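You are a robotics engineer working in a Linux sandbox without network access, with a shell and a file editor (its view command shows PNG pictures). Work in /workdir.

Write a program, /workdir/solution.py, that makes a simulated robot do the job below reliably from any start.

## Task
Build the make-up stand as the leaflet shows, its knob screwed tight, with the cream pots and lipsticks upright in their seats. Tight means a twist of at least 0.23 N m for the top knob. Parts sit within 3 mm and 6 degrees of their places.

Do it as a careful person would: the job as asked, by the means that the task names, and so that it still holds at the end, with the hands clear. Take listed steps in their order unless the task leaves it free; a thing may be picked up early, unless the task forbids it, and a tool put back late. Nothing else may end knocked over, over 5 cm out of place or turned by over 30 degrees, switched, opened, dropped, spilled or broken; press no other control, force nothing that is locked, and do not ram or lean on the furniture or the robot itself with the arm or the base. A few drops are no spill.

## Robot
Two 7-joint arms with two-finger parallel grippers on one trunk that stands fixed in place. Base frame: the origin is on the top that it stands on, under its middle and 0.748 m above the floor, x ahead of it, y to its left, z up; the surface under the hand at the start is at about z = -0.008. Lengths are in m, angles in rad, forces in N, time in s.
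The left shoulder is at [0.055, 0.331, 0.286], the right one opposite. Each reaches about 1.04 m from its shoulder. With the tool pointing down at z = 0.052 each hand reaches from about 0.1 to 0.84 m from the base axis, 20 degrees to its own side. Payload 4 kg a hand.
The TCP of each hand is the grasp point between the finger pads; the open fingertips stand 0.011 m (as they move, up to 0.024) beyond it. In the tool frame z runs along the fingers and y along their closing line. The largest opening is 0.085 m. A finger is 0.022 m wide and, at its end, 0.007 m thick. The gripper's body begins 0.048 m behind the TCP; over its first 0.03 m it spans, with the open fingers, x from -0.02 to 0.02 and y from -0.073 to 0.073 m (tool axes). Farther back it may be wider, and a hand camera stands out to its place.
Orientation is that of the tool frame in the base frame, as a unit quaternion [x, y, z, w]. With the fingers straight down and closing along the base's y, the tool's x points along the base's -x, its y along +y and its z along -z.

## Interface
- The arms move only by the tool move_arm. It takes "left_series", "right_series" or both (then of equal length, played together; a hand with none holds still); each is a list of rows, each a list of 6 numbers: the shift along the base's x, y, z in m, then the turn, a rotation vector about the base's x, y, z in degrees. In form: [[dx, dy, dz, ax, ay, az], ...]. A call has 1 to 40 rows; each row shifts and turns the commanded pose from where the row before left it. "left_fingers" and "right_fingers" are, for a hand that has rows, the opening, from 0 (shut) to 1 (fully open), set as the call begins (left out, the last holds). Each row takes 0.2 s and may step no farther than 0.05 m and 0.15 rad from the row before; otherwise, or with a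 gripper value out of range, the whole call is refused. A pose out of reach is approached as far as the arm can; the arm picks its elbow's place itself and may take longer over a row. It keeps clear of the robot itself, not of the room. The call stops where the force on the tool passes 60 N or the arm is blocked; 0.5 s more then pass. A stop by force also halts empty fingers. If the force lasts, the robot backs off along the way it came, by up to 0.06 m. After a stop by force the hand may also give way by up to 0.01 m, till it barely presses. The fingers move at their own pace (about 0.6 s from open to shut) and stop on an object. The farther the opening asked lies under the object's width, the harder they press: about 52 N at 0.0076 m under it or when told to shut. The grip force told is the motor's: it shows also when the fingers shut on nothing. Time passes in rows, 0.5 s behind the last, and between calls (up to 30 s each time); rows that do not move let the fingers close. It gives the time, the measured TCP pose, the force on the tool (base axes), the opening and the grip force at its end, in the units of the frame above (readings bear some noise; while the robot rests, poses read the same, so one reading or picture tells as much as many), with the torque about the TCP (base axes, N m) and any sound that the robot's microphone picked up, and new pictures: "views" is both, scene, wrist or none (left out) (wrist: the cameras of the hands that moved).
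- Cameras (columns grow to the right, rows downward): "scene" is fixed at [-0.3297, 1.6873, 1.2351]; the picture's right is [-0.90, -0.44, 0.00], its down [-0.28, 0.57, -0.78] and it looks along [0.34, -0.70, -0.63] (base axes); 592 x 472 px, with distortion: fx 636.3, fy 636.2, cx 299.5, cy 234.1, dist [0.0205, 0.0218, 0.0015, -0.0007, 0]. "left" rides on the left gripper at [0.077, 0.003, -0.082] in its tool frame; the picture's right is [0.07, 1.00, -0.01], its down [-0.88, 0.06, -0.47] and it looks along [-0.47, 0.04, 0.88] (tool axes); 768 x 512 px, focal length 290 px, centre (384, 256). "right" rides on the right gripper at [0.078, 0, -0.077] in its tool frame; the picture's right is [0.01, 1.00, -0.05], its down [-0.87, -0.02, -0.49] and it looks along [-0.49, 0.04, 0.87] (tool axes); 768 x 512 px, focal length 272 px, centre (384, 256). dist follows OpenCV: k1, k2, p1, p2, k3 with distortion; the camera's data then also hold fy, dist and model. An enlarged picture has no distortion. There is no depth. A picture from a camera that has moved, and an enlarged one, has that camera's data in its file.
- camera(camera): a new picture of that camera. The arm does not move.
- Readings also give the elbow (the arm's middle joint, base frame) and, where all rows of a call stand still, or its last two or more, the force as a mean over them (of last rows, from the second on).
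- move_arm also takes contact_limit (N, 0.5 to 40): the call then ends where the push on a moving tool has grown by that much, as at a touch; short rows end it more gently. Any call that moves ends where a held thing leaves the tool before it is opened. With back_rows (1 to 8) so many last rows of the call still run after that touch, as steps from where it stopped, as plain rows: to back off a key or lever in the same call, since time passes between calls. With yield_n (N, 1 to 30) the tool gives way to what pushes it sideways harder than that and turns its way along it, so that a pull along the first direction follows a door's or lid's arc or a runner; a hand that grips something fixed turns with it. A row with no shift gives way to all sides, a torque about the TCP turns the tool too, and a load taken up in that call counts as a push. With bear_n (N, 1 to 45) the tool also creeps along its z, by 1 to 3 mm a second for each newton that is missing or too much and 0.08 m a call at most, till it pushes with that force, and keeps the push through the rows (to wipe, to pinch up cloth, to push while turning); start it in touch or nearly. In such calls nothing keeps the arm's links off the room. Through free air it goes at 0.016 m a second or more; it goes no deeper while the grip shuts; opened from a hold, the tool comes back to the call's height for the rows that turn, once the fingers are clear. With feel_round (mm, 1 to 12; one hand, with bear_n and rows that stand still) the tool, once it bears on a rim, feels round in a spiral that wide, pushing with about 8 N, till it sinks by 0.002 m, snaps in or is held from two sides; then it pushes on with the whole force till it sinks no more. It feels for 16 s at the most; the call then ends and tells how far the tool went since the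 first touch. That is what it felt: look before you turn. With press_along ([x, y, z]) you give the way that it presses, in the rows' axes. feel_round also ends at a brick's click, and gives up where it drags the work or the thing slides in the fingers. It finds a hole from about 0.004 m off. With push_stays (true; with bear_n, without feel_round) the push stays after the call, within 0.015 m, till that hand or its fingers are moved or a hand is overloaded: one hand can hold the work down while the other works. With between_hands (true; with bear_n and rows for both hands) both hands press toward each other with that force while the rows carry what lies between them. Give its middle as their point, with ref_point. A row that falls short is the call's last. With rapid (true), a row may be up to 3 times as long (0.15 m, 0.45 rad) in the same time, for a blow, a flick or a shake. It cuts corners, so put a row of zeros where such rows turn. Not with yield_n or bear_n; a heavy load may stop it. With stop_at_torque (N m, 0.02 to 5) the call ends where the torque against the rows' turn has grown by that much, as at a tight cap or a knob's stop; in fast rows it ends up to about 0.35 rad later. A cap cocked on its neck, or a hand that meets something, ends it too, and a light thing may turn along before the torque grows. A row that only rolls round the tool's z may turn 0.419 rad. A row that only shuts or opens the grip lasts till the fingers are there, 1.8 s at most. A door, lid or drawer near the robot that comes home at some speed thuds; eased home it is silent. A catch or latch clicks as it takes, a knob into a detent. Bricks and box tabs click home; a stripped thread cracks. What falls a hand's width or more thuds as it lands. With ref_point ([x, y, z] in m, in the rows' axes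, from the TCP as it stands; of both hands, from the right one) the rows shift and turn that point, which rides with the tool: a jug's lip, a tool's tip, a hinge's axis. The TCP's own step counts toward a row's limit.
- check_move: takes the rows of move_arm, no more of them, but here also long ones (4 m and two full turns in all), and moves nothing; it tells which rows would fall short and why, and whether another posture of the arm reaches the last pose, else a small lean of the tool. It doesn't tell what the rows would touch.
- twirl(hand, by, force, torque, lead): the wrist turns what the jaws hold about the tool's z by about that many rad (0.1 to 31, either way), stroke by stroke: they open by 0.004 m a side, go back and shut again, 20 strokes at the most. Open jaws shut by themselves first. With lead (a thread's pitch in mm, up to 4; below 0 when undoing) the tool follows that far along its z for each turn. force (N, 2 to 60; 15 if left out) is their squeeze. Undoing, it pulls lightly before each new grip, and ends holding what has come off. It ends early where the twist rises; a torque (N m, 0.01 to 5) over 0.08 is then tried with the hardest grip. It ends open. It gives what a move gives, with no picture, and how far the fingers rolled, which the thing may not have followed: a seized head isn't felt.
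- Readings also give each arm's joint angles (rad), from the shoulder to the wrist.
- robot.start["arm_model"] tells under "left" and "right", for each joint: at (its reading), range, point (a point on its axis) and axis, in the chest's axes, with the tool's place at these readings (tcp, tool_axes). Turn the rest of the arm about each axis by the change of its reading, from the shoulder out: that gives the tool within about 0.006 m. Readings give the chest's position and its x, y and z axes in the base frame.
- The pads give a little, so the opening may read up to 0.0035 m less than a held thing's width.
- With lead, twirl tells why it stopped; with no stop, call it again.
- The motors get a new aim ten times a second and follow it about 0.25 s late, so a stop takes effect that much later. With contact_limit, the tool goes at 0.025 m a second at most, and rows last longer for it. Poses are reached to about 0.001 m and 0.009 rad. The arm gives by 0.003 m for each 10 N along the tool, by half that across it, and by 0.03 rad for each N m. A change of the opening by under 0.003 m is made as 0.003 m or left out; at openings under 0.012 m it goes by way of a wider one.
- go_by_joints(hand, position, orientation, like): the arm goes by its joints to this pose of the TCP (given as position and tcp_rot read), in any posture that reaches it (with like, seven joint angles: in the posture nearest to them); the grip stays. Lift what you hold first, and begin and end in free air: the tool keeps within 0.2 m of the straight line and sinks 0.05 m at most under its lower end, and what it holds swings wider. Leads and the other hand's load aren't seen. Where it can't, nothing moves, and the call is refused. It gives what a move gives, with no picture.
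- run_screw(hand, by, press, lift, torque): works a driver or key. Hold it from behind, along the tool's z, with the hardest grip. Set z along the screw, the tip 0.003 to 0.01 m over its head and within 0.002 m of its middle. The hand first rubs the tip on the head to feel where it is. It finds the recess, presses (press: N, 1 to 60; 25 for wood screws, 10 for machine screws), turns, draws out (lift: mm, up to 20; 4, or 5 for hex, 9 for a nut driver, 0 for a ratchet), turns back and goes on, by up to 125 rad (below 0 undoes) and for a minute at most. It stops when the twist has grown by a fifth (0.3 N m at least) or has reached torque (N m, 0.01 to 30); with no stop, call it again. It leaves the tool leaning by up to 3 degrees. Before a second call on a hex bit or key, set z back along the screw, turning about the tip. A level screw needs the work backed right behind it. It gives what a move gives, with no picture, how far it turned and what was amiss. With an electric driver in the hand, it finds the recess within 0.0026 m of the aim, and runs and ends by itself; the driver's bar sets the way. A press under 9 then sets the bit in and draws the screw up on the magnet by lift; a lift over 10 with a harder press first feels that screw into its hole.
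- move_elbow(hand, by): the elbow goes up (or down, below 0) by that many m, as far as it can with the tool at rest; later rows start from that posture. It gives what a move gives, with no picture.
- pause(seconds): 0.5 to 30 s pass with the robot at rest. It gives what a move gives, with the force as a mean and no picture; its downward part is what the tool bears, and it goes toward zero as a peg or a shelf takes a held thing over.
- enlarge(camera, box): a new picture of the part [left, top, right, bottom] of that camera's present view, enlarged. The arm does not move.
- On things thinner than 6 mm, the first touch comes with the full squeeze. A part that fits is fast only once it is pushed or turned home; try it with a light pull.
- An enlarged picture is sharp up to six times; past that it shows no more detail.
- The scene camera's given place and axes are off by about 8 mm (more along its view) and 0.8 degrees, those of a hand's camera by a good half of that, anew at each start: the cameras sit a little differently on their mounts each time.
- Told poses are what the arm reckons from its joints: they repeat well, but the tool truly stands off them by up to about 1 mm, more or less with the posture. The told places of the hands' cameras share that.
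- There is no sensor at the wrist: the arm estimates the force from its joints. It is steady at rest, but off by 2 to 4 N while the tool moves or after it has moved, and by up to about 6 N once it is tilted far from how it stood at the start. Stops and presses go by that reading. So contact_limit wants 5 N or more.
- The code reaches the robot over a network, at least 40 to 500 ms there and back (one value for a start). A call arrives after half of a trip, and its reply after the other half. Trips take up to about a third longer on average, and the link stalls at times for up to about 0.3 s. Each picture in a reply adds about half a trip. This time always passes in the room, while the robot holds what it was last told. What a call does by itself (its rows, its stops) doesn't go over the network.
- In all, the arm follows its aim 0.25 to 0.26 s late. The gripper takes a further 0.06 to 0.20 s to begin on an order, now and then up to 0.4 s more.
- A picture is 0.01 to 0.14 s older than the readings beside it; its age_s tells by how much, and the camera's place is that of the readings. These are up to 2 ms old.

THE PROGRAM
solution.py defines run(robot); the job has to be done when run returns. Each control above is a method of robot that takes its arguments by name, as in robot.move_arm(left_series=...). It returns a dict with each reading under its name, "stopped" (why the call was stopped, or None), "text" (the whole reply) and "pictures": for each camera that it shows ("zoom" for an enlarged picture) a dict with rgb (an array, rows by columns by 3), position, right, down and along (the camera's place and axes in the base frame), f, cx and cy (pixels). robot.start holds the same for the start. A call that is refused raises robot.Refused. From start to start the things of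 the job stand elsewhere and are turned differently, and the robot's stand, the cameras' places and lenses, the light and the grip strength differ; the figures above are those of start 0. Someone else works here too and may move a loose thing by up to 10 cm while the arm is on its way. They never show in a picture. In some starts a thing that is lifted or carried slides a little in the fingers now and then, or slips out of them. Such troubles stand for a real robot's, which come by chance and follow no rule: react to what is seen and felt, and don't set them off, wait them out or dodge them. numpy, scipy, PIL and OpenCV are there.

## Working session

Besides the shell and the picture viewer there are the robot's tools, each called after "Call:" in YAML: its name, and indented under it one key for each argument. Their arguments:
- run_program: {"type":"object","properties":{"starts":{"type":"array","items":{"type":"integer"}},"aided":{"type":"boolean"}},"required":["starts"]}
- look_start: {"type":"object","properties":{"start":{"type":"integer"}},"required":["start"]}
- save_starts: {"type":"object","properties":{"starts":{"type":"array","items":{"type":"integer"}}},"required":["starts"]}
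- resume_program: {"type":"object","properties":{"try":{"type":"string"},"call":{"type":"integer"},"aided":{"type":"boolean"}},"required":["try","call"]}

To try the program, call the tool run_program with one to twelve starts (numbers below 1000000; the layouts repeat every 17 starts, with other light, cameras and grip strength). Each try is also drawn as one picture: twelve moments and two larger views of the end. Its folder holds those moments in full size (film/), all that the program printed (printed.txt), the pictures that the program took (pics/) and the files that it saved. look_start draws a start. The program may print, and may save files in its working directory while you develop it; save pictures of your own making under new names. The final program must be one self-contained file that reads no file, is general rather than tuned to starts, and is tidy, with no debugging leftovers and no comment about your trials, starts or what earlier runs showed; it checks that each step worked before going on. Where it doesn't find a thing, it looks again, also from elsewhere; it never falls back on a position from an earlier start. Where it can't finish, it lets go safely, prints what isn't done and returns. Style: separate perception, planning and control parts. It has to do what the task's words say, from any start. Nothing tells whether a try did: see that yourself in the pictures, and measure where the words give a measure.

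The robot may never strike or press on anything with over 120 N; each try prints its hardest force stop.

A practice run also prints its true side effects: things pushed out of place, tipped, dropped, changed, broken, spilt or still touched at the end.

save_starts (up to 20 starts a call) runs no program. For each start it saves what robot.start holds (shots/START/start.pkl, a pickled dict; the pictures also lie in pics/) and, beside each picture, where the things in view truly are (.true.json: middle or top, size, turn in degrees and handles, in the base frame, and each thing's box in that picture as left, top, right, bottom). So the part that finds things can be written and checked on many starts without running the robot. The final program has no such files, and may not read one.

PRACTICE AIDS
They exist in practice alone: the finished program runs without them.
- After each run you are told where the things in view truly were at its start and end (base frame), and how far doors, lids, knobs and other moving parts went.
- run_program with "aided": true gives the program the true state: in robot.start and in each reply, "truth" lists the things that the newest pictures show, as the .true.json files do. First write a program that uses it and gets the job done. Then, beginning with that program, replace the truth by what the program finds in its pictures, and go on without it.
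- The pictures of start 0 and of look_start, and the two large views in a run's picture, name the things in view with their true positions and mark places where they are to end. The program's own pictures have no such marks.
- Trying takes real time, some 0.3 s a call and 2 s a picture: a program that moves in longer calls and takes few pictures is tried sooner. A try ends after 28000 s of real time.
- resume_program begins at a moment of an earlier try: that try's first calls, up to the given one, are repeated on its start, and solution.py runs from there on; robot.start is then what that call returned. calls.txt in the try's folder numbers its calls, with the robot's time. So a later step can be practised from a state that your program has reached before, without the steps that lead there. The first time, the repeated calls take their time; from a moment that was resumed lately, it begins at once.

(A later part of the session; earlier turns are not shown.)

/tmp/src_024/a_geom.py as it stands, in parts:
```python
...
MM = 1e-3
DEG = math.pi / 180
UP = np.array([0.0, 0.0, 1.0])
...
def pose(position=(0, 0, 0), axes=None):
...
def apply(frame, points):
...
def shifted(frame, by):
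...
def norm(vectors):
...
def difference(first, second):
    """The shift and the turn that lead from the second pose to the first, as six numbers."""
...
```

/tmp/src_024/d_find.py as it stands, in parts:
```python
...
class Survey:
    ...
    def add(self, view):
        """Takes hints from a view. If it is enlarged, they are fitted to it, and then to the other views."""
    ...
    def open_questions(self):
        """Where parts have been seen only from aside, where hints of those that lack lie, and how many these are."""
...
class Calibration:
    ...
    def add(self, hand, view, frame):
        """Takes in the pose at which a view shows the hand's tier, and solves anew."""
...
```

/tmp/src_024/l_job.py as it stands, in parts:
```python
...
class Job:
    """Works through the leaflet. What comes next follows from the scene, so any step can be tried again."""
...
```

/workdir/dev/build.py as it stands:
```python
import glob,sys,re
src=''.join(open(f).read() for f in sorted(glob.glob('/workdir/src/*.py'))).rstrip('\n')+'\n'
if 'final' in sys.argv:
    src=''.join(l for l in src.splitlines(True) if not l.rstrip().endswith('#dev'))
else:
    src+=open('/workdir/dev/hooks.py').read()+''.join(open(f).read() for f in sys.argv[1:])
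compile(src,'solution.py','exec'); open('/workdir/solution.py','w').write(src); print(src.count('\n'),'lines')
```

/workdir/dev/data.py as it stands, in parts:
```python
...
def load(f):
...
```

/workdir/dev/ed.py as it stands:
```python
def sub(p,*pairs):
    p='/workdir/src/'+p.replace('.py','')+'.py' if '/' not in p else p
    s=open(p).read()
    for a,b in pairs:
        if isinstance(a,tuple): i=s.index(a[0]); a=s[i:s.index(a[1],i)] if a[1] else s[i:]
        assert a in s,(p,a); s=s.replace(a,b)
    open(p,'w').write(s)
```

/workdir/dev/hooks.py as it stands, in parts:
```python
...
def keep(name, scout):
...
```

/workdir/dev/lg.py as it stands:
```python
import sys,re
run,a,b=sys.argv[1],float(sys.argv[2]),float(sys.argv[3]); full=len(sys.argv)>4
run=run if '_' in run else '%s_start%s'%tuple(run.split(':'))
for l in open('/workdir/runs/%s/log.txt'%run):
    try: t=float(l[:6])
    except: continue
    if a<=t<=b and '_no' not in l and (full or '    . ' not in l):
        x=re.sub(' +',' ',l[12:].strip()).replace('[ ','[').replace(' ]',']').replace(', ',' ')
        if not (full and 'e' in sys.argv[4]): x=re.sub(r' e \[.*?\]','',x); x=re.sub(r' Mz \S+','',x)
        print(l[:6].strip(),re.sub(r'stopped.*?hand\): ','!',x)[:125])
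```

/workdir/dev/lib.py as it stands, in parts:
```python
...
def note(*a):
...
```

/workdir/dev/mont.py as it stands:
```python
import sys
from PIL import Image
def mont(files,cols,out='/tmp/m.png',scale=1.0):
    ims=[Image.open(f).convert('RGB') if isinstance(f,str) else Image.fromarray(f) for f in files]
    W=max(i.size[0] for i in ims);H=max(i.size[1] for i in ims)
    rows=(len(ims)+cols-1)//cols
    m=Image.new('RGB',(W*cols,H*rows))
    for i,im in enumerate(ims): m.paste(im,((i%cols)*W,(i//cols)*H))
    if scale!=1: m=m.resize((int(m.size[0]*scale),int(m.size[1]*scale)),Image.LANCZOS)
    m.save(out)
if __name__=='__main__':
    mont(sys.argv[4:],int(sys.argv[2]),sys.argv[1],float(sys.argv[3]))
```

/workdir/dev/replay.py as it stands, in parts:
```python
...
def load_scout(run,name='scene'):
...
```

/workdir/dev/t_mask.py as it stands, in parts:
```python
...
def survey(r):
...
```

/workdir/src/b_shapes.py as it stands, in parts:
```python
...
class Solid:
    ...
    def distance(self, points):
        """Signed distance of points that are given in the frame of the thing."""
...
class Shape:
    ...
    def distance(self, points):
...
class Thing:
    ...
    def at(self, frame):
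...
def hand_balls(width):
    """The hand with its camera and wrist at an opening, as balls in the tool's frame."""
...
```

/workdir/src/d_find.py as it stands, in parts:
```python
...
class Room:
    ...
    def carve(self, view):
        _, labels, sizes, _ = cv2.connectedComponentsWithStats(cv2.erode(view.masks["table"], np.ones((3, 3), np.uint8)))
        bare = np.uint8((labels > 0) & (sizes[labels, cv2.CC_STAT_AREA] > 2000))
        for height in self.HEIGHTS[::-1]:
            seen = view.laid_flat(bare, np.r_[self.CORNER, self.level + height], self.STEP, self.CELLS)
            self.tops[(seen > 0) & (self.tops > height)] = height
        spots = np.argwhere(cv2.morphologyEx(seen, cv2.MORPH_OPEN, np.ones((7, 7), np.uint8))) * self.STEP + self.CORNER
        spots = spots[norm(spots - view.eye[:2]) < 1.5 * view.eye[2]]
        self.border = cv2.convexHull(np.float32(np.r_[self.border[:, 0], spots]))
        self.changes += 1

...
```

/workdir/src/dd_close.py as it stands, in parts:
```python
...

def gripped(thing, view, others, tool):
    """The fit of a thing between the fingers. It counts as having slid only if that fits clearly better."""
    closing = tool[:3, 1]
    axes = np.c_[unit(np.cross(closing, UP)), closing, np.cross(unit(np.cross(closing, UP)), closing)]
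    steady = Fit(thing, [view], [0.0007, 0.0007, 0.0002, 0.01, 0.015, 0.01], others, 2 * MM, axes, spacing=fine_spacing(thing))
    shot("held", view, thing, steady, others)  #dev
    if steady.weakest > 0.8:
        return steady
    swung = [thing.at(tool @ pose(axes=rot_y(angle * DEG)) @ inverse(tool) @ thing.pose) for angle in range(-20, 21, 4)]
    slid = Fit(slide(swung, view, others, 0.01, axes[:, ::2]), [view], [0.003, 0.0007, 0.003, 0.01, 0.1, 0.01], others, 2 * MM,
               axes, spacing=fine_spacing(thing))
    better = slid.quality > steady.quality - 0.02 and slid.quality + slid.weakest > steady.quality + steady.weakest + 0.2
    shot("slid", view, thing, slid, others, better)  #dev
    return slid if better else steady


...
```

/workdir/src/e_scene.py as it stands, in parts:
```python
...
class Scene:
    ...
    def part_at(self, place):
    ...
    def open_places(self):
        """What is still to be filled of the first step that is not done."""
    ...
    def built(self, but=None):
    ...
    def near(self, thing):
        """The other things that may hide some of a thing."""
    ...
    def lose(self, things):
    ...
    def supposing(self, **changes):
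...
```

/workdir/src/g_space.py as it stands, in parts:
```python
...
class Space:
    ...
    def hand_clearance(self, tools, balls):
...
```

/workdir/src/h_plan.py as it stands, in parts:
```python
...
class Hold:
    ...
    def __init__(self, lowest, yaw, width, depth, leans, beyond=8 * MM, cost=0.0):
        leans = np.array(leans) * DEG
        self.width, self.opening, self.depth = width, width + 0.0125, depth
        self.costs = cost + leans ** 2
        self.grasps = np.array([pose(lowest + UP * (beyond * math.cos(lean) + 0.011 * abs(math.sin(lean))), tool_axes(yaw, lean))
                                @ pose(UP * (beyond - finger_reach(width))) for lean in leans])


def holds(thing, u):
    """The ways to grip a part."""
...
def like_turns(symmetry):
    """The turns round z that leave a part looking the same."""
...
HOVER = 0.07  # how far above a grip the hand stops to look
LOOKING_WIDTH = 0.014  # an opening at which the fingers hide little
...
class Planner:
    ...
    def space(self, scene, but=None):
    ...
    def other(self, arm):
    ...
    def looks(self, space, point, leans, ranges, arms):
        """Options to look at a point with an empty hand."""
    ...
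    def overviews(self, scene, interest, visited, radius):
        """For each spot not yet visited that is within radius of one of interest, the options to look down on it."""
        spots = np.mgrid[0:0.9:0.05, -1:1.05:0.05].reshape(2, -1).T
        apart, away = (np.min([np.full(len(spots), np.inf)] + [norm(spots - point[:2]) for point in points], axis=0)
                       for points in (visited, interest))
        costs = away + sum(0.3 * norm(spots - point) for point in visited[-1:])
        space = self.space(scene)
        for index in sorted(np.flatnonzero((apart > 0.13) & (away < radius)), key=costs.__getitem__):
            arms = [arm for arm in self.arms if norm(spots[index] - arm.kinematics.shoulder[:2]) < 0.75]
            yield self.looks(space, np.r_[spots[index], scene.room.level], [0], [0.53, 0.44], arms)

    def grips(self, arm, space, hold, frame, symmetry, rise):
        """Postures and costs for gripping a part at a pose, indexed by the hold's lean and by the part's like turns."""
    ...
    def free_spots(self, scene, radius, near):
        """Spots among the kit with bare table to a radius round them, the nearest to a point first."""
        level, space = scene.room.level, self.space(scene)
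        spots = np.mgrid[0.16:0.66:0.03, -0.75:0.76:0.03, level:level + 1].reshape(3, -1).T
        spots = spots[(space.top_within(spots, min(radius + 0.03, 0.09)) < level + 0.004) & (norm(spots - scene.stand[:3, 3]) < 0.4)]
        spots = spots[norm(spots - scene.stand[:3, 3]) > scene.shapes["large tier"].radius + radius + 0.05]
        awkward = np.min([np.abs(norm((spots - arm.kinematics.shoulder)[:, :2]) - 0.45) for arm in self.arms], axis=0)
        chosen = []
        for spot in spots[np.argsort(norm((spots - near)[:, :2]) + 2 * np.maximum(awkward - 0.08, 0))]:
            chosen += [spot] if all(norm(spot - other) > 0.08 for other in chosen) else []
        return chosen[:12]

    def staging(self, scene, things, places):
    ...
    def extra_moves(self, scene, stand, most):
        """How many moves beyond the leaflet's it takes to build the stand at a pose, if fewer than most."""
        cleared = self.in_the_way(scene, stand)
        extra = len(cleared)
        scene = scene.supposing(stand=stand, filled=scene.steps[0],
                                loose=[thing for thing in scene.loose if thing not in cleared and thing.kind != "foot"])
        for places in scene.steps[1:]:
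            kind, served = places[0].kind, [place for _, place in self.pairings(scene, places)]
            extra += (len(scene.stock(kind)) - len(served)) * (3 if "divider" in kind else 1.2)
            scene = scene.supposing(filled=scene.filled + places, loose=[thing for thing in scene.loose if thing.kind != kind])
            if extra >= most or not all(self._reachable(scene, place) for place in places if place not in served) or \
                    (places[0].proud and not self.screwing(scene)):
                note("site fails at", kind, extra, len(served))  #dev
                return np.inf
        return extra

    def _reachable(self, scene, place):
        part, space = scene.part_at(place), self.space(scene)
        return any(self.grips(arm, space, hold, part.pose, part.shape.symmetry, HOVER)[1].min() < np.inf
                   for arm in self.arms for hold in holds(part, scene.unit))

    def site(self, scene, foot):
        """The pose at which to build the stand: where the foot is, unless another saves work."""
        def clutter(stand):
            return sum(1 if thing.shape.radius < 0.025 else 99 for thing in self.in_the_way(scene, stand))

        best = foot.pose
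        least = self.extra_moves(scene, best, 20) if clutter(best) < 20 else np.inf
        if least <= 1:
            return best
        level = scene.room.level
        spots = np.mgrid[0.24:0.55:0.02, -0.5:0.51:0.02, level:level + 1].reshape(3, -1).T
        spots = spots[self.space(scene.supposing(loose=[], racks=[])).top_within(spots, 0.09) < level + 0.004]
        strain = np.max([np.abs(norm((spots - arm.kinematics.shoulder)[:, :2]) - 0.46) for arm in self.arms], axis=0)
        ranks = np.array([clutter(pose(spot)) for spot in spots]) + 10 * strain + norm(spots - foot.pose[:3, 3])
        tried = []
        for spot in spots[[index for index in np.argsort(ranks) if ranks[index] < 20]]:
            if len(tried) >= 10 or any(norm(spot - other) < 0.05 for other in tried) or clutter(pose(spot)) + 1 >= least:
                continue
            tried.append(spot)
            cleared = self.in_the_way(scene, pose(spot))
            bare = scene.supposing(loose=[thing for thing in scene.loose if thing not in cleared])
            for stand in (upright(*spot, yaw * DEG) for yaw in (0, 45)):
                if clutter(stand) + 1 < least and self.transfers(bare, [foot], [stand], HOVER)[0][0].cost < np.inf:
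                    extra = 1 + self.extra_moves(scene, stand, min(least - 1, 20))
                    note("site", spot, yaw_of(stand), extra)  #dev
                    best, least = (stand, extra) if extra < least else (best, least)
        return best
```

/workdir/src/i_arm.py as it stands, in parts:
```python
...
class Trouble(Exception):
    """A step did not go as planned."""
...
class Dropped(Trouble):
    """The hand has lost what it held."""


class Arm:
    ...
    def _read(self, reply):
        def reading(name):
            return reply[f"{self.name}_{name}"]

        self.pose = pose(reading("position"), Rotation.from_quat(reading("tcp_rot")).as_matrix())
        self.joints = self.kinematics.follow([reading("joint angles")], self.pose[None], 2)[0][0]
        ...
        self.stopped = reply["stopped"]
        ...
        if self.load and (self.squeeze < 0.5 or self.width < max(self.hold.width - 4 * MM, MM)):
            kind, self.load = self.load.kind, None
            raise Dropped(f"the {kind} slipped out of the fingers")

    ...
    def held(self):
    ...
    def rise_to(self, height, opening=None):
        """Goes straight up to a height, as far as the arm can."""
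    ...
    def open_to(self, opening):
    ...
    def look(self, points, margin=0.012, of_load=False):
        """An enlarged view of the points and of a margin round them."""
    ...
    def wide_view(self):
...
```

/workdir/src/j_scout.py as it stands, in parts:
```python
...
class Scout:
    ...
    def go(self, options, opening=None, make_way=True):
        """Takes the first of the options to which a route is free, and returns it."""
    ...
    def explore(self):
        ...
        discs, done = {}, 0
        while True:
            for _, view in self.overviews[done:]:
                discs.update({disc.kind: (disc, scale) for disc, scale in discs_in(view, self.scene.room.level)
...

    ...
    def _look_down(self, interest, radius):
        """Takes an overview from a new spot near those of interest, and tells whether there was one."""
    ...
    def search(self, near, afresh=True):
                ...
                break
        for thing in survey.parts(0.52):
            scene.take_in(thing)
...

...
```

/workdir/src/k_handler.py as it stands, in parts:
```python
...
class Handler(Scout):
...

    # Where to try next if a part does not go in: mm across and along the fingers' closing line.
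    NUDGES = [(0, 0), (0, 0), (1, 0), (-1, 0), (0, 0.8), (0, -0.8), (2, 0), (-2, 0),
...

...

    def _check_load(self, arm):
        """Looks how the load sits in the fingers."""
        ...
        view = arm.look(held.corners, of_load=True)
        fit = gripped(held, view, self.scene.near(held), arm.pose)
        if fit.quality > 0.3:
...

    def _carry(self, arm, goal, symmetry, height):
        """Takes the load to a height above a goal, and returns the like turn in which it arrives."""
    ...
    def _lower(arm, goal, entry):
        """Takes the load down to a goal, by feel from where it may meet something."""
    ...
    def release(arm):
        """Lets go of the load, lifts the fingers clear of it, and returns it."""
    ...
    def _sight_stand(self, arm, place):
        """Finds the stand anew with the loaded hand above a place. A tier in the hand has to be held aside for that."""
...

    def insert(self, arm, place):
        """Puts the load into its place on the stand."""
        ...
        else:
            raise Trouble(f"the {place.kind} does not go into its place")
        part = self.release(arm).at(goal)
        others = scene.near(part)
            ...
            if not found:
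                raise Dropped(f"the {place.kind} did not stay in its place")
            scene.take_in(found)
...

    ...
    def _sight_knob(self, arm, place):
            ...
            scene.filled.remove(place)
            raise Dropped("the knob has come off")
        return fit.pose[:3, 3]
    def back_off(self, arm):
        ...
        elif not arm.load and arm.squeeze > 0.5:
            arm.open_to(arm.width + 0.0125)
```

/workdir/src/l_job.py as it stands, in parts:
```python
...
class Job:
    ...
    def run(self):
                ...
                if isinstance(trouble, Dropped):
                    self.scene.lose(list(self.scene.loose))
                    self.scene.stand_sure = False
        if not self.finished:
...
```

```bash
cd /workdir/dev; cat > tmp.py <<'EOF'
from replay import *
s=load_scout('/workdir/runs/024_start211','trouble5'); sc=s.scene; P=s.planner; p=sc.open_places()[0]; t=sc.part_at(p); h=holds(t,sc.unit)[0]
cl=lambda sc:(P.space(sc).hand_clearance((t.pose@like_turns(0)@h.grasps[:,None]).reshape(-1,4,4),hand_balls(h.opening)).reshape(len(h.grasps),-1).max(1)*1e3).round(0)
print(sc.unit,sc.stand[:3,3],cl(sc),cl(sc.supposing(loose=[])),cl(sc.supposing(racks=[])),cl(sc.supposing(filled=[q for q in sc.filled if q.kind!='pot'])),cl(sc.supposing(filled=[q for q in sc.filled if q.kind!='long divider'])),sep='\n')
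for x in sc.loose:
    if norm(x.middle-t.middle)<.2: print(x.kind,x.middle,cl(sc.supposing(loose=[y for y in sc.loose if y is not x])))
EOF
python tmp.py
```

```text
0.001009562958378384
[ 0.418  0.076 -0.005]
[-3. -2. -2. -2. -2. -2.  2.  0. -2. -2. -3.]
[-3. -2. -2. -2. -2. -2.  2.  0. -2. -2. -3.]
[-3. -2. -2. -2. -2. -2.  2.  0. -2. -2. -3.]
[-3. -2. -2. -2. -2. -2.  2.  0. -2. -2. -3.]
[5. 7. 7. 5. 5. 5. 7. 7. 7. 2. 1.]
sleeve [ 0.52  -0.061  0.032] [-3. -2. -2. -2. -2. -2.  2.  0. -2. -2. -3.]
lipstick [ 0.43  -0.089  0.03 ] [-3. -2. -2. -2. -2. -2.  2.  0. -2. -2. -3.]
```

```bash
cd /workdir && cat > /tmp/e.py <<'EOF'
import sys; sys.path.insert(0,'/workdir/dev')
from ed import sub
sub('h_plan',('width, width + 0.0125, depth','width, max(width + 0.008, 0.016), depth'),
(('    def _reachable','    def site'),'''    def grippable(self, scene, thing):
        space = self.space(scene, but=thing)
        return any(self.grips(arm, space, hold, thing.pose, thing.shape.symmetry, HOVER)[1].min() < np.inf
                   for arm in self.arms for hold in holds(thing, scene.unit))

    def hindrances(self, scene, things):
        """The loose parts next to those of the things that cannot be gripped for such parts, the nearest first."""
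        hemmed_in = [thing for thing in things if not self.grippable(scene, thing) and self.grippable(scene.supposing(loose=[]), thing)]
        return [other for thing in hemmed_in for other in sorted(scene.near(thing), key=lambda other: other.distance(thing.corners).min())
                if other in scene.loose]

'''),
('self._reachable(scene, place)','self.grippable(scene, scene.part_at(place))'),
('''        chosen = []
        for spot in spots[np.argsort(norm((spots - near)[:, :2]) + 2 * np.maximum(awkward - 0.08, 0))]:
            chosen += [spot] if all(norm(spot - other) > 0.08 for other in chosen) else []
        return chosen[:12]
''','''        chosen = [near]
        for spot in spots[np.argsort(norm((spots - near)[:, :2]) + 2 * np.maximum(awkward - 0.08, 0))]:
            chosen += [spot] if all(norm(spot - other) > 0.08 for other in chosen) else []
        return chosen[1:13]
'''),
('''        space = self.space(scene)
        for index in sorted(np.flatnonzero((apart > 0.13) & (away < radius)), key=costs.__getitem__):
''','''        space, inside = self.space(scene), np.array([cv2.pointPolygonTest(scene.room.border, tuple(spot), True) for spot in spots])
        for index in sorted(np.flatnonzero((apart > 0.13) & (away < radius) & (inside > 0.13)), key=costs.__getitem__):
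'''))
sub('d_find',('np.ones((7, 7), np.uint8))) * self.STEP','np.ones((15, 15), np.uint8))) * self.STEP'))
sub('dd_close',('def gripped(thing, view, others, tool):','def gripped(thing, view, others, tool, may_slide):'),
('if steady.weakest > 0.8:','if steady.weakest > 0.8 or not may_slide:'))
sub('k_handler',
(('    # Where to try next','    TIGHT ='),'''    # Where to try after each look if a part does not go in: mm across and along the fingers' closing line.
    NUDGES = [[(0, 0), (0, 0), (1, 0), (-1, 0)],
              [(0, 0), (0, 0.8), (0, -0.8), (2, 0), (-2, 0)],
              [(0, 0), (1.2, 0.8), (-1.2, -0.8), (1.2, -0.8), (-1.2, 0.8)]]
'''),
('''    def _check_load(self, arm):''','''    def _check_load(self, arm, may_slide=True):'''),
('self.scene.near(held), arm.pose)','self.scene.near(held), arm.pose, may_slide)'),
(('    def insert(self','        part = self.release(arm).at(goal)'),'''    def _work_in(self, arm, place, goal, nudges):
        """Lowers the load at each of the nudges till it is down, or so deep that it will settle. Tells whether it is."""
        closing, entry, enough = arm.pose[:3, 1], place.entry, 2.5 * MM
        for across, along in nudges:
            self._lower(arm, shifted(goal, (across * np.cross(closing, UP) + along * closing) * MM), entry)
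            self._check_load(arm, may_slide=place.kind == "pot")
            entry = arm.held.pose[2, 3] - goal[2, 3]
            note("DOWN", place.kind, across, along, "off", (difference(arm.held.pose, goal) / np.repeat([MM, DEG], 3)).round(1))  #dev
            if entry < enough:
                return True
            enough = np.clip(0.3 * (place.entry - place.proud), 2.5 * MM, 8 * MM)
            arm.rise_to(arm.pose[2, 3] + 0.008)
        return False

    def insert(self, arm, place):
        """Puts the load into its place on the stand."""
        scene = self.scene
        note("INSERT", arm.name, place.kind, scene.places.index(place))  #dev
        turn = self._carry(arm, scene.goal(place), arm.load.shape.symmetry, place.entry + 0.03)
        height = arm.pose[2, 3]
        for nudges in self.NUDGES:
            self._sight_stand(arm, place)
            self._check_load(arm)
            goal = scene.goal(place) @ turn
            if self._work_in(arm, place, goal, nudges):
                break
            arm.rise_to(height)
        else:
            raise Trouble(f"the {place.kind} does not go into its place")
'''),
('arm.open_to(arm.width + 0.0125)','arm.open_to(arm.width + 0.01)'))
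sub('j_scout',
(('        while True:\n            for _, view in self.overviews[len(survey','        for thing in survey.parts'),'''        for _ in range(14 if afresh else 30):
            for _, view in self.overviews[len(survey.views):]:
                survey.add(view)
            aside, hints, lacking = survey.open_questions()
            hints = [hint for hint in hints if norm(np.array(near) - hint).min() < 0.6]
            note("search", len(survey.views), dict(lacking), len(aside), len(hints))  #dev
            if not (self._look_down(aside, 0.1) or self._look_down(hints, 0.1) or (lacking and self._look_down(near, 0.65))):
                break
'''))
sub('l_job',
('''                    self.scene.lose(list(self.scene.loose))
''','''                    self.scene.last_seen += [trouble.where]
'''))
sub('i_arm',
('''    """The hand has lost what it held."""
''','''    """A part has fallen, somewhere below where it was thought to be."""

    def __init__(self, thing, how):
        super().__init__(f"the {thing.kind} {how}")
        self.where = thing.middle
'''),
('''            kind, self.load = self.load.kind, None
            raise Dropped(f"the {kind} slipped out of the fingers")''','''            lost, self.load = self.held, None
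            raise Dropped(lost, "slipped out of the fingers")'''))
sub('k_handler',('Dropped(f"the {place.kind} did not stay in its place")','Dropped(part, "did not stay in its place")'),
('Dropped("the knob has come off")','Dropped(seated, "has come off")'))
EOF
python /tmp/e.py; python - <<'EOF'
import json,glob
d=json.load(open(sorted(glob.glob('/workdir/shots/100/*.true.json')+glob.glob('/workdir/shots/100/pics/*.true.json'))[-1])); print(str(d)[:900])
EOF
cat dev/data.py; tail -c 1500 runs/024_start208/printed.txt
```

```text
{'time_s': 0.0, 'things': [{'name': 'stand foot', 'centre': [0.306, -0.056, 0.071], 'size': [0.142, 0.142, 0.158], 'yaw': -100.0, 'tilt': 0, 'foot_top_z': [-0.007, 0.15], 'box': [267, 234, 302, 293]}, {'name': 'large tier', 'centre': [0.522, 0.184, 0.007], 'size': [0.189, 0.189, 0.028], 'yaw': -106.0, 'tilt': 0, 'foot_top_z': [-0.007, 0.021], 'box': [132, 272, 202, 324]}, {'name': 'small tier', 'centre': [0.389, -0.406, 0.007], 'size': [0.142, 0.142, 0.028], 'yaw': -132.0, 'tilt': 0, 'foot_top_z': [-0.007, 0.021], 'box': [291, 190, 333, 220]}, {'name': 'square sleeve', 'centre': [0.397, -0.278, 0.028], 'size': [0.021, 0.021, 0.071], 'yaw': 171.0, 'tilt': 0, 'foot_top_z': [-0.007, 0.063], 'box': [286, 206, 295, 229]}, {'name': 'long divider', 'centre': [0.207, -0.278, 0.017], 'size': [0.078, 0.004, 0.04], 'yaw': -165.0, 'tilt': 0, 'foot_top_z': [-0.003, 0.037], 'box': [330, 233, 356, 247]
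import json,glob,os,numpy as np
from PIL import Image
def load(f):
    d={k:(np.array(v) if isinstance(v,list) else v) for k,v in json.load(open(f[:-4]+'.json')).items()}
    d['rgb']=np.array(Image.open(f).convert('RGB')); d['file']=f
    return d
def pics(run,pat='*'):
    return [load(f) for f in sorted(glob.glob(f'{run}/pics/{pat}.png'),key=lambda f:int(os.path.basename(f).split('_')[0]))]
def truth(s):
    return json.load(open(f'/workdir/shots/{s%17}/pics/000_scene.true.json'))['things']
def proj(p,X):
    d=np.asarray(X)-p['position']; z=d@p['along']
    return np.stack([p['cx']+p['f']*(d@p['right'])/z,p['cy']+p['f']*(d@p['down'])/z],-1)
t 1210 cpu 120
```

```bash
cd /workdir && cat > dev/x_job.py <<'EOF'
import json as _json
def _spy(robot):
    cam = robot.camera; out = open('truth.jsonl', 'w')
    class R:
        def __getattr__(s, k): return getattr(robot, k)
        def camera(s, camera):
            r = cam(camera=camera)
            if r.get('truth'): print(_json.dumps([_S['t'], r['truth']]), file=out, flush=True)
            return r
    return R()
def _final(robot, j):
    h = j.handler
    with contextlib.suppress(Trouble):
        top = apply(h.scene.stand, UP * 0.1)
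        for arm in h.arms:
            h.go(h.planner.looks(h.planner.space(h.scene), top, [50, 40], [0.3], [arm]), LOOKING_WIDTH)
            arm.wide_view(); v = arm.look(np.vstack([t.corners for t in h.scene.built()]))
            cv2.imwrite('final_%s.jpg' % arm.name, v.rgb[..., ::-1])
def run(robot):
    Job.MOST_TROUBLES = 7
    robot = _spy(robot); j = Job(robot)
    try: j.run()
    finally: keep('end', j.handler); print('t %.0f cpu %.0f' % (_S['t'], _time.process_time())); note('END', j.finished)
    if j.finished: _final(robot, j)
EOF
python dev/build.py dev/x_job.py
```

```text
2495 lines
```

Call:
run_program:
  starts: [212,213,214,215,216,217,218,219,220,221,227]
  aided: true

```text
start 212: the simulator could not run this start; take another

start 213: the simulator could not run this start; take another

start 214: the simulator could not run this start; take another

start 215: the program ran to its end; ended at 662 s after 536 calls; force stops 0; side effects: none; picture: runs/026_start215/film.png
truly, at the start (base frame, m): stand foot middle [0.289, -0.036, 0.073], turned -117.0 degrees; large tier middle [0.476, 0.206, 0.007], turned -91.0 degrees; small tier middle [0.547, -0.404, 0.007], turned 80.0 degrees; square sleeve middle [0.324, -0.163, 0.029], turned 176.0 degrees; long divider middle [0.272, -0.342, 0.017], turned -5.0 degrees; long divider middle [0.281, -0.308, 0.017], turned 177.0 degrees; long divider middle [0.311, 0.194, 0.017], turned -5.0 degrees; long divider middle [0.325, 0.263, 0.017], turned -3.0 degrees; short divider middle [0.281, -0.238, 0.014], turned -5.0 degrees; short divider middle [0.278, -0.273, 0.014], turned -5.0 degrees; short divider middle [0.314, 0.228, 0.014], turned 175.0 degrees; short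 divider middle [0.308, 0.159, 0.014], turned -5.0 degrees; cream pot middle [0.099, 0.131, 0.011], turned 155.0 degrees; lipstick middle [0.387, -0.159, 0.027], turned -124.0 degrees; cream pot middle [0.424, 0.058, 0.011], turned -46.0 degrees; lipstick middle [0.356, -0.289, 0.027], turned -143.0 degrees
truly, at the end (base frame, m): stand foot middle [0.289, -0.036, 0.073], turned -117.0 degrees; large tier middle [0.289, -0.036, 0.024], turned -118.0 degrees; small tier middle [0.289, -0.036, 0.126], turned 153.0 degrees; long divider middle [0.337, -0.061, 0.034], turned -28.0 degrees; long divider middle [0.314, 0.012, 0.034], turned -118.0 degrees; long divider middle [0.241, -0.011, 0.034], turned -28.0 degrees; long divider middle [0.263, -0.084, 0.034], turned -118.0 degrees; short divider middle [0.326, -0.055, 0.132], turned -27.0 degrees; short divider middle [0.308, 0.001, 0.132], turned 63.0 degrees; short divider middle [0.495, 0.154, -0.006], turned 11.0 degrees; short divider middle [0.253, -0.017, 0.132], turned -27.0 degrees; cream pot middle [0.272, 0.019, 0.032], turned -113.0 degrees; lipstick middle [0.387, -0.159, 0.027], turned -124.0 degrees; cream pot middle [0.234, -0.053, 0.032], turned -129.0 degrees; lipstick middle [0.356, -0.289, 0.027], turned -143.0 degrees; cream pot middle [0.343, -0.019, 0.032], turned -154.0 degrees
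Trying again: the short divider slipped out of the fingers.
Trying again: the short divider slipped out of the fingers.
Trying again: no hand has room to move the short divider.
Trying again: no hand has room to move the short divider.
Trying again: no hand has room to move the short divider.
Trying again: no hand has room to move the short divider.
Trying again: no hand has room to move the short divider.
Not done: 1 x short divider, 1 x knob, 4 x lipstick, tightening the knob
t 662 cpu 93

start 216: the program ran to its end; ended at 449 s after 342 calls; force stops 0; side effects: none; picture: runs/026_start216/film.png
truly, at the start (base frame, m): stand foot middle [0.24, -0.009, 0.087], turned 99.0 degrees; large tier middle [0.525, 0.292, 0.016], turned -88.0 degrees; small tier middle [0.454, -0.286, 0.016], turned -120.0 degrees; square sleeve middle [0.371, -0.075, 0.039], turned 123.0 degrees; long divider middle [0.282, 0.324, 0.027], turned 18.0 degrees; long divider middle [0.294, 0.288, 0.027], turned 18.0 degrees; long divider middle [0.306, 0.252, 0.027], turned 18.0 degrees; long divider middle [0.325, 0.22, 0.027], turned 19.0 degrees; short divider middle [0.264, -0.199, 0.023], turned 26.0 degrees; short divider middle [0.28, -0.233, 0.023], turned 26.0 degrees; short divider middle [0.297, -0.267, 0.023], turned 26.0 degrees; short divider middle [0.323, -0.295, 0.023], turned 25.0 degrees; cream pot middle [0.497, 0.021, 0.02], turned 124.0 degrees; lipstick middle [0.129, -0.185, 0.038], turned 34.0 degrees; cream pot middle [0.214, 0.417, 0.02], turned -114.0 degrees; lipstick middle [0.169, -0.302, 0.038], turned -135.0 degrees
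truly, at the end (base frame, m): stand foot middle [0.162, -0.034, 0.087], turned 99.0 degrees; large tier middle [0.456, 0.183, 0.052], turned -176.0 degrees; small tier middle [0.454, -0.286, 0.016], turned -120.0 degrees; square sleeve middle [0.371, -0.075, 0.039], turned 123.0 degrees; long divider middle [0.282, 0.324, 0.027], turned 18.0 degrees; long divider middle [0.294, 0.288, 0.027], turned 18.0 degrees; long divider middle [0.306, 0.252, 0.027], turned 18.0 degrees; long divider middle [0.325, 0.219, 0.027], turned 20.0 degrees; short divider middle [0.264, -0.199, 0.023], turned 26.0 degrees; short divider middle [0.28, -0.233, 0.023], turned 26.0 degrees; short divider middle [0.297, -0.267, 0.023], turned 26.0 degrees; short divider middle [0.323, -0.295, 0.023], turned 25.0 degrees; cream pot middle [0.497, 0.021, 0.02], turned 124.0 degrees; lipstick middle [0.129, -0.185, 0.038], turned 34.0 degrees; cream pot middle [0.214, 0.417, 0.02], turned -114.0 degrees; lipstick middle [0.169, -0.302, 0.038], turned -135.0 degrees
Trying again: the foot is not where it was.
Trying again: a large tier is no longer where it was.
Trying again: a large tier is nowhere to be seen.
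Trying again: a large tier is nowhere to be seen.
Trying again: a large tier is nowhere to be seen.
Trying again: a large tier is nowhere to be seen.
Trying again: a large tier is nowhere to be seen.
Not done: 1 x large tier, 4 x long divider, 4 x pot, 1 x sleeve, 1 x small tier, 4 x short divider, 1 x knob, 4 x lipstick, tightening the knob
t 449 cpu 80

start 217: the simulator could not run this start; take another

start 218: the simulator could not run this start; take another

start 219: the simulator could not run this start; take another

start 220: the simulator could not run this start; take another

start 221: the simulator could not run this start; take another

start 227: the simulator could not run this start; take another
```

```bash
cd /workdir; ls -d runs/02[56]*; for r in runs/02[56]*; do echo $r $(ls $r | tr '\n' ' ') $(tail -n1 $r/log.txt 2>/dev/null | cut -c1-60); done; free -m; cat /sys/fs/cgroup/memory.peak /sys/fs/cgroup/memory.max /sys/fs/cgroup/memory.events 2>/dev/null; ps aux --sort=-rss | head -5 | cut -c1-200
```

```text
runs/026_start212
runs/026_start213
runs/026_start214
runs/026_start215
runs/026_start216
runs/026_start217
runs/026_start218
runs/026_start219
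runs/026_start220
runs/026_start221
runs/026_start227
runs/026_start212 log.txt o pics printed.txt scene.pkl solution.py truth.jsonl 956.5 103.1 . l [402.8 318.5 181.8] e [0.4 0.1 3.6] F [2
runs/026_start213 log.txt o pics printed.txt scene.pkl solution.py trouble1.pkl trouble2.pkl truth.jsonl 1027.6 96.9 . r [329.7 121.5 179.2] e [ 0. -1.3 0.1] F
runs/026_start214 log.txt o pics printed.txt scene.pkl solution.py truth.jsonl 935.5 86.0 FIT 151 stand small tier q 0.79 w 0.73 n 1024 [
runs/026_start215 calls.txt end.pkl film film.png log.txt o pics printed.txt scene.pkl solution.py trouble1.pkl trouble2.pkl trouble3.pkl trouble4.pkl trouble5.pkl trouble6.pkl trouble7.pkl truth.jsonl 661.8 92.9 END False
runs/026_start216 calls.txt end.pkl film film.png log.txt o pics printed.txt scene.pkl solution.py trouble1.pkl trouble2.pkl trouble3.pkl trouble4.pkl trouble5.pkl trouble6.pkl trouble7.pkl truth.jsonl 449.2 79.9 END False
runs/026_start217 log.txt o pics printed.txt scene.pkl solution.py truth.jsonl 937.0 101.3 PICK right lipstick [0.19 0.149 0.031] cost 0.
runs/026_start218 log.txt o pics printed.txt scene.pkl solution.py truth.jsonl 1005.3 89.2 FIT 150 find lipstick q 0.86 w 0.80 n 231 [ 0.7
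runs/026_start219 log.txt o pics printed.txt scene.pkl solution.py trouble1.pkl truth.jsonl 907.9 86.6 . l [300.4 12.9 216.2] e [-0. 0. -0.5] F
runs/026_start220 log.txt o pics printed.txt scene.pkl solution.py truth.jsonl 1009.0 100.8 FIT 152 knob knob q 0.95 w 0.90 n 147 [-0.5 -0.
runs/026_start221 log.txt o pics printed.txt scene.pkl solution.py trouble1.pkl trouble2.pkl truth.jsonl 1080.7 101.8 . l [367.6 332.3 191.7] e [ 0.3 0.4 -0.2] F
runs/026_start227 log.txt o pics printed.txt scene.pkl solution.py truth.jsonl 955.3 102.0 FIT 145 stand small tier q 0.86 w 0.81 n 1022 [
               total        used        free      shared  buff/cache   available
Mem:            3984         366        3351          13         516        3618
Swap:              0           0           0
USER       PID %CPU %MEM    VSZ   RSS TTY      STAT START   TIME COMMAND
root         1  0.7  0.3  66464 14204 ?        S<Ll 16:48   2:40 /process_api --firecracker-init --addr 0.0.0.0:2024 --max-ws-buffer-size 32768 --block-local-connections --log-vsock-port 5002 --contro
agent    19423  0.0  0.1   7112  4236 ?        R    23:07   0:00 ps aux --sort=-rss
agent      451  0.0  0.0   6396  3844 ?        Ss   16:48   0:00 bash /dev/fd/3
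```

```bash
cd /workdir && for r in runs/026* runs/024_start20[128] runs/024_start210; do echo $r $(stat -c %y $r/solution.py | cut -c12-19) $(stat -c %y $r/log.txt | cut -c12-19) $(stat -c %y $r/film.png 2>/dev/null| cut -c12-19) $(ls $r/pics | wc -l) $(du -sm $r | cut -f1)MB $(tail -n1 $r/printed.txt | cut -c1-80); done; dmesg 2>/dev/null | tail -3
```

```text
runs/026_start212 22:40:48 23:04:25 428 145MB
runs/026_start213 22:38:30 23:04:35 512 146MB Trying again: the short divider does not go into its place.
runs/026_start214 22:39:38 23:04:36 400 122MB
runs/026_start215 22:39:43 22:56:40 00:00:00 392 132MB t 662 cpu 93
runs/026_start216 22:38:35 22:49:53 00:00:00 384 121MB t 449 cpu 80
runs/026_start217 22:40:35 23:04:34 426 117MB
runs/026_start218 22:38:27 23:04:36 398 118MB
runs/026_start219 22:40:40 23:04:35 416 134MB Trying again: the long divider slipped out of the fingers.
runs/026_start220 22:38:34 23:04:35 422 119MB
runs/026_start221 22:39:34 23:04:17 472 145MB Trying again: something is in the way where the short divider was to stand.
runs/026_start227 22:39:32 23:04:36 390 133MB
runs/024_start201 21:26:38 21:39:44 42 12MB
runs/024_start202 21:27:45 22:17:20 00:00:00 676 219MB t 1557 cpu 160
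runs/024_start208 21:27:45 22:06:37 00:00:00 456 130MB t 1210 cpu 120
runs/024_start210 21:25:19 21:31:04 00:00:00 110 39MB
```

```bash
cd /workdir && python dev/slides.py 026; python dev/sm.py 026_start216 026_start221 026_start219 026_start215| grep -v "nowhere\|no hand has" | cut -c1-120; grep -c REFUSED runs/026*/log.txt | grep -v :0
```

```text
212 lati:1 lodi:1,1,1,1 po:1,1,1,1 sl:1 smti:1 shdi:1,1,1,1 kn:2
    470.2 1 064 slid pot q 1.00 w 1.00 n 237 [-2.2 0.5 -1. 0.6 0.1 0. ] | was q 0.97 w 0.78
    517.8 1 072 slid pot q 1.00 w 1.00 n 120 [ 1.2 1. -1.9 2.1 -2. -0. ] | was q 0.74 w 0.65
    720.2 2 120 slid short divider q 1.00 w 1.00 n 97 [-0. -0.6 -3.7 3.3 0.3 -0. ] | was q 0.90 w 0.17
213 lati:1 lodi:2,9,10,2 po:1,1,1,1 sl:1 smti:1 shdi:1,1,1,1 X:14 kn:3
    250.5 1 028 slid long divider q 0.94 w 0.94 n 148 [-1.4 -0.1 4.4 0.4 3.3 -0.2] | was q 0.84 w 0.66
    296.3 2 039 slid long divider q 0.95 w 0.75 n 157 [ 0.5 -1.4 -0.2 4.9 3.3 -0.1] | was q 0.86 w 0.11
    380.5 2 058 slid long divider q 1.00 w 1.00 n 116 [-1.1 -0.5 -8.4 -8.4 13.2 -0.2] | was q 0.85 w 0.13
    476.9 2 081 slid long divider q 0.92 w 0.91 n 168 [ 0.4 0.5 -2.7 -0.5 1.3 -0.1] | was q 0.84 w 0.20
    609.9 1 109 slid pot q 0.98 w 0.96 n 258 [-4.5 4.6 -0.1 -0.2 0.5 0. ] | was q 0.45 w 0.21
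214 lati:1 lodi:1,1,2,1 po:1,1,1,1 sl:1 smti:1 shdi:1,1,1,1 kn:1
    195.4 2 024 slid large tier q 0.86 w 0.74 n 985 [-0.5 1.1 -4. -0.4 0.8 0.3] | was q 0.31 w 0.22
215 lati:1 lodi:1,1,1,1 po:1,1,1,1 sl:1 smti:1 shdi:1,1,1
216 
217 lati:2 lodi:1,1,1,1 po:1,1,1,1 sl:1 smti:1 shdi:1,1,1,1 kn:1
    623.0 1 123 slid short divider q 0.96 w 0.95 n 114 [-0.9 -0.2 1. 0.1 4.1 -0.3] | was q 0.97 w 0.60
218 lati:1 lodi:1,2,1,1 po:1,1,1,1 sl:1 smti:1 shdi:1,1,1,1 kn:1
    290.2 2 039 slid long divider q 0.98 w 0.85 n 136 [-0.2 1.3 1.3 -3.7 1.7 0.2] | was q 0.95 w 0.65
    510.9 1 083 slid pot q 0.99 w 0.96 n 273 [-0.6 -0.1 -2. 0.4 0.8 -0. ] | was q 0.73 w 0.71
    739.0 1 137 slid knob q 0.93 w 0.86 n 129 [ 0.1 0.8 -2.2 1. -0.2 -0. ] | was q 0.59 w 0.47
219 lati:1 lodi:1,1,1,1 po:1,1,1,1 sl:1 smti:1 shdi:1,1,1,1 kn:1
220 lati:1 lodi:1,1,1,2 po:1,1,1,1 sl:1 smti:1 shdi:1,1,1,2 kn:1
221 lati:1 lodi:1,1,1,3 po:1,1,1,1 sl:1 smti:1 shdi:1,1,1,1 X:14 kn:1
    413.7 2 058 slid long divider q 0.96 w 0.96 n 99 [ 3.2 -0.2 -1.8 -0.4 4.1 0.3] | was q 0.96 w 0.51
    456.4 2 066 slid long divider q 0.98 w 0.98 n 58 [-9.1 0.1 -2.5 0.1 -1.2 0.3] | was q 0.78 w 0.78
    868.5 1 147 slid short divider q 0.98 w 0.89 n 112 [-0.6 -0.3 2.8 0.2 -0. -0.1] | was q 0.97 w 0.67
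    878.2 2 150 slid short divider q 0.99 w 0.99 n 105 [-0.2 -1.9 -0.4 6.6 0.1 0.1] | was q 0.97 w 0.67
227 lati:1 lodi:1,2,1,1 po:1,1,1,1 sl:1 smti:1 shdi:1,1,1,1 kn:1
== 026_start216
   204.2 FIT 020 stand foot q 0.03 w 0.01 n 345 [ 3.6 -4.3 -0. 0.1 0.1 -0. ]
   204.2 TROUBLE the foot is not where it was
   204.2 SET DOWN left large tier [ 0.46 0.18 -0. ]
   214.3 FIT 022 held large tier q 0.09 w 0.07 n 1090 [ 0.9 0.2 -0.3 -0.1 0.9 0.2]
   232.0 TROUBLE a large tier is no longer where it was
== 026_start221
   30.6 FIT 002 cal small tier q 0.29 w 0.18 n 1263 [ 7.5 -20.4 -7.1 -3.6 0.3 1.3]
   34.6 FIT 003 cal small tier q 0.20 w 0.10 n 1265 [ 0.5 -17.5 -12.9 -1.5 0.3 0.4]
   206.5 SET DOWN left lipstick [ 0.31 0.12 -0.008]
   233.4 SET DOWN left foot [ 0.36 0.32 -0.008]
   413.7 FIT 058 slid long divider q 0.96 w 0.96 n 99 [ 3.2 -0.2 -1.8 -0.4 4.1 0.3]
   419.5 FIT 059 held long divider q 0.00 w 0.00 n 0 [0. 0. 0. 0. 0. 0.]
   456.4 FIT 064 stand large tier q 0.78 w 0.63 n 1125 [-3.7 -0.1 -0.2 -0.2 0.1 -0.3]
   456.4 FIT 066 slid long divider q 0.98 w 0.98 n 58 [-9.1 0.1 -2.5 0.1 -1.2 0.3]
   461.3 FIT 067 held long divider q 0.00 w 0.00 n 0 [0. 0. 0. 0. 0. 0.]
   461.3 DOWN long divider 0 0 off [ 0.2 0.6 23.9 -0.1 0.1 -0.2]
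   465.2 FIT 068 held long divider q 0.00 w 0.00 n 0 [0. 0. 0. 0. 0. 0.]
   465.2 DOWN long divider 0 0 off [ 0.5 0.3 23.7 -0.1 -0. -0.2]
   469.5 FIT 069 held long divider q 0.00 w 0.00 n 0 [0. 0. 0. 0. 0. 0.]
   469.5 DOWN long divider 1 0 off [-0.5 -0. -1. -0.1 -0. -0.2]
   475.1 LEFT long divider off [-0.1 -2.3 -1.9 -4.2 1. 0.3]
   509.8 FIT 074 stand large tier q 0.79 w 0.75 n 728 [ 8.9 -0.7 0.2 -0.2 0.1 -0.2]
   543.9 FIT 081 slid pot q 0.98 w 0.88 n 260 [-0.7 -0.7 -0.5 -0.2 0.4 -0. ]
   593.3 FIT 089 slid pot q 1.00 w 1.00 n 263 [ 1. 0.3 -1.6 0. -0.3 -0. ]
   721.0 FIT 117 stand post q 0.83 w 0.63 n 143 [-1.1 2.8 0. -0. -0. -0. ]
   810.8 FIT 135 held short divider q 0.40 w 0.25 n 9 [-0. 0.4 0. -0.1 0.1 -0.1]
   868.5 FIT 147 slid short divider q 0.98 w 0.89 n 112 [-0.6 -0.3 2.8 0.2 -0. -0.1]
   878.2 FIT 150 slid short divider q 0.99 w 0.99 n 105 [-0.2 -1.9 -0.4 6.6 0.1 0.1]
   884.0 DOWN short divider 0 0 off [ 1. 1.3 10.2 0.4 -0.5 0.1]
   888.0 DOWN short divider 0 0 off [ 0.4 0.5 10.6 0.2 0. 0.1]
   891.9 DOWN short divider 1 0 off [ 0.1 -0.8 10.5 -0.1 -0.2 -0. ]
   895.9 DOWN short divider -1 0 off [ 0.2 0.9 10.5 0.3 -0.1 0.1]
   898.3 FIT 155 stand small tier q 0.85 w 0.81 n 1174 [-0.1 3.7 0.1 -0.2 -0.1 -0.3]
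   903.7 DOWN short divider 0 0 off [ 0.9 1.4 10.2 0.8 -0. 0.2]
   907.5 DOWN short divider 0 0.8 off [ 1.4 1.6 10.3 0.5 -0.1 -0.2]
   911.6 DOWN short divider 0 -0.8 off [-0.1 -0.1 11.9 -0.2 -0.1 0.3]
   915.6 DOWN short divider 2 0 off [ 0.4 -1. 10.4 0.4 0.1 -0.2]
   919.6 DOWN short divider -2 0 off [ 0.3 2.7 10.4 0.1 -0.4 0.4]
   922.1 FIT 162 stand small tier q 0.86 w 0.79 n 1180 [ 0.5 4.4 0.2 -0.1 -0.1 -1.3]
   927.6 DOWN short divider 0 0 off [ 0.6 1.9 10.2 0.4 -0. 0. ]
   931.5 DOWN short divider 1.2 0.8 off [ 1.1 -1.6 10.4 0.1 0.1 0.4]
   935.4 DOWN short divider -1.2 -0.8 off [-0.9 2.2 11.9 0. -0.1 -0.1]
   939.4 DOWN short divider 1.2 -0.8 off [-0.7 -1.3 10.3 0. -0. -0.1]
   943.4 DOWN short divider -1.2 0.8 off [ 0.2 1.3 9.9 -0.2 -0.1 -0.1]
   945.8 TROUBLE the short divider does not go into its place
   945.8 SET DOWN right short divider [ 0.4 0.15 -0.008]
   957.8 TROUBLE something is in the way where the short divider was to stand
   957.8 SET DOWN right short divider [ 0.46 0.12 -0.008]
   962.5 FIT 172 slid short divider q 0.94 w 0.93 n 109 [ 0.5 0.2 -1. -0.3 0.4 -0.2]
   975.3 FIT 174 find short divider q 0.97 w 0.51 n 561 [ 2.5 0. -2.8 0.3 -0.6 0.3]
   992.1 FIT 178 stand small tier q 0.81 w 0.73 n 1170 [ 0. 3.7 -0.7 -0.2 -0.1 -1. ]
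   1040.9 TIGHTEN left 0.005196476115795384 0.5722400153314182
   1072.6 FIT 195 knob knob q 0.90 w 0.80 n 152 [-0. -0.7 7.3 -0. 0. 0. ]
== 026_start219
   158.4 SET DOWN right pot [ 0.16 0.21 -0.007]
   232.8 . r [337.1 155. 166.4] e [-0.1 -0.1 -0.3] F [-0.6, -1.5, 0.1] w 0.0 g 15.8 Mz -0.12 heard: thud
   232.8 TROUBLE the long divider slipped out of the fingers
   590.6 FIT 112 find short divider q 0.91 w 0.50 n 387 [-0.3 0.4 -2.7 0.5 0.2 -0.5]
   621.2 FIT 119 find short divider q 0.98 w 0.69 n 404 [-0.1 -4.2 -0. 4.9 -0. 0.3]
   652.6 FIT 126 find short divider q 1.00 w 0.99 n 403 [-0.3 -2.7 1.4 -2.4 -0.7 -0.6]
   704.4 FIT 139 held short divider q 0.33 w 0.33 n 5 [ 0. -0.1 0. -0.1 0. -0. ]
   732.8 TIGHTEN right 0.16863790370336373 0.26346185472757644
   755.0 FIT 152 knob knob q 0.89 w 0.77 n 149 [ 0.1 -0.3 6. -0. 0. -0. ]
   889.5 FIT 153 stand small tier q 0.74 w 0.68 n 967 [-3.1 0.6 -0.5 -0.1 -0.1 -4. ]
== 026_start215
   210.2 FIT 026 find long divider q 0.95 w 0.09 n 649 [-0.7 2.7 -1.3 0.2 -0.4 -0.5]
   237.7 FIT 033 find long divider q 0.93 w 0.20 n 648 [-1.6 2.7 -3.4 0.4 0.2 -0.7]
   450.9 FIT 083 find sleeve q 1.00 w 0.99 n 275 [-3.3 1.8 -0.5 0. 0.1 -1.2]
   519.8 FIT 101 find short divider q 0.97 w 0.21 n 422 [-0.1 2.5 -4.2 -4.6 -1.5 -1. ]
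   526.4 TROUBLE the short divider slipped out of the fingers
   556.5 . r [286.8 131.3 211.5] e [ 41.1 145.5 -40.5] F [0.3, 0.8, 4.4] w 0.0 g 49.9 Mz 0.00 stopped (right hand): the 
   556.5 TROUBLE the short divider slipped out of the fingers
   609.4 FIT 118 find short divider q 0.92 w 0.14 n 406 [-1.4 4.4 -0. 6.9 -0.3 -1. ]
runs/026_start213/log.txt:1
```

```bash
cd /workdir && python dev/lg.py 026:221 855 885 f | grep -v "^8[56].* \. " | cut -c1-110; grep -E "PICK.*short|DOWN short|TROUBLE|REFUS" runs/026_start213/log.txt | sed -E 's/ +/ /g' | cut -c1-150 | sed -n '1p;8,12p;23,30p'; python dev/mont.py /tmp/m.png 3 0.6 runs/026_start221/o/{148_stand,151_held}.jpg runs/026_start216/o/022_held.jpg runs/026_start221/o/{066_slid,150_slid}.jpg runs/026_start213/o/058_slid.jpg
```

```text
860.7 FIT 144 find short divider q 0.88 w 0.55 n 436 [0.9 1. -1.4 -1.1 -0.7 0.]
862.8 FIT 145 find short divider q 0.90 w 0.55 n 264 [0.4 -0. 0.1 -0. -0. -0.3]
868.5 FIT 146 held short divider q 0.97 w 0.67 n 109 [0.1 0.1 0.1 0.1 0.1 -0.1]
868.5 FIT 147 slid short divider q 0.98 w 0.89 n 112 [-0.6 -0.3 2.8 0.2 -0. -0.1]
868.5 INSERT right short divider 15
870.9 . r [217.6 274.1 199.] F [-0.5 0.6 -0.4] w 4.1 g 86.5
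877.1 . r [365.8 272.4 256.8] F [-0.6 1.2 -2.1] w 4.1 g 86.0
878.2 . r [366.4 272.5 216.6] F [-0.5 0.7 0.8] w 4.1 g 86.0
878.2 FIT 148 stand small tier q 0.86 w 0.79 n 1160 [-0. 0.5 0.1 -0.1 -0.1 0.3]
878.2 FIT 149 held short divider q 0.97 w 0.67 n 111 [-0.2 -0.9 0.1 -0. 0.1 0.]
878.2 FIT 150 slid short divider q 0.99 w 0.99 n 105 [-0.2 -1.9 -0.4 6.6 0.1 0.1]
880.7 . r [366.5 277.1 199.3] F [-1.5 0.5 -0.7] w 4.1 g 86.5
881.9 . r [366.7 277.8 190.8] F [-0.8 0.9 -0.3] w 4.1 g 86.5
884.0 . r [367. 278.8 171.4] F [-0.5 2.9 -0.8] w 4.1 g 86.3 !the force on the tool changed by as much as
884.0 FIT 151 held short divider q 1.00 w 1.00 n 78 [0.3 -0.2 0.1 -0.1 -0.1 -0.2]
884.0 DOWN short divider 0 0 off [1. 1.3 10.2 0.4 -0.5 0.1]
 342.6 56.5 TROUBLE a long divider is no longer where it was
 819.6 87.4 DOWN short divider 0 0 off [ 0.6 0.5 1.1 0.2 -0. -0. ]
 824.4 87.9 PICK left short divider [0.311 0.382 0.011] cost 2.8 lean 10
 849.5 89.4 DOWN short divider 0 0 off [ 1.2 0.1 8.5 0.2 -0.9 -0.9]
 852.9 89.5 DOWN short divider 0 0 off [ 0.9 0.8 9.1 0.1 -0.3 -0.8]
 856.2 89.6 DOWN short divider 1 0 off [ 0.5 -0.5 10.9 -0. 0.2 0. ]
 900.2 91.5 DOWN short divider -1.2 0.8 off [ 1.8 -1.8 8.4 -0.2 -0.6 -0.3]
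 902.3 91.5 TROUBLE the short divider does not go into its place
 917.1 91.8 PICK left short divider [0.46 0. 0.005] cost 1.3 lean 10
 943.0 93.5 DOWN short divider 0 0 off [-0.8 -0. -1.2 0.6 -0.5 -0.1]
```

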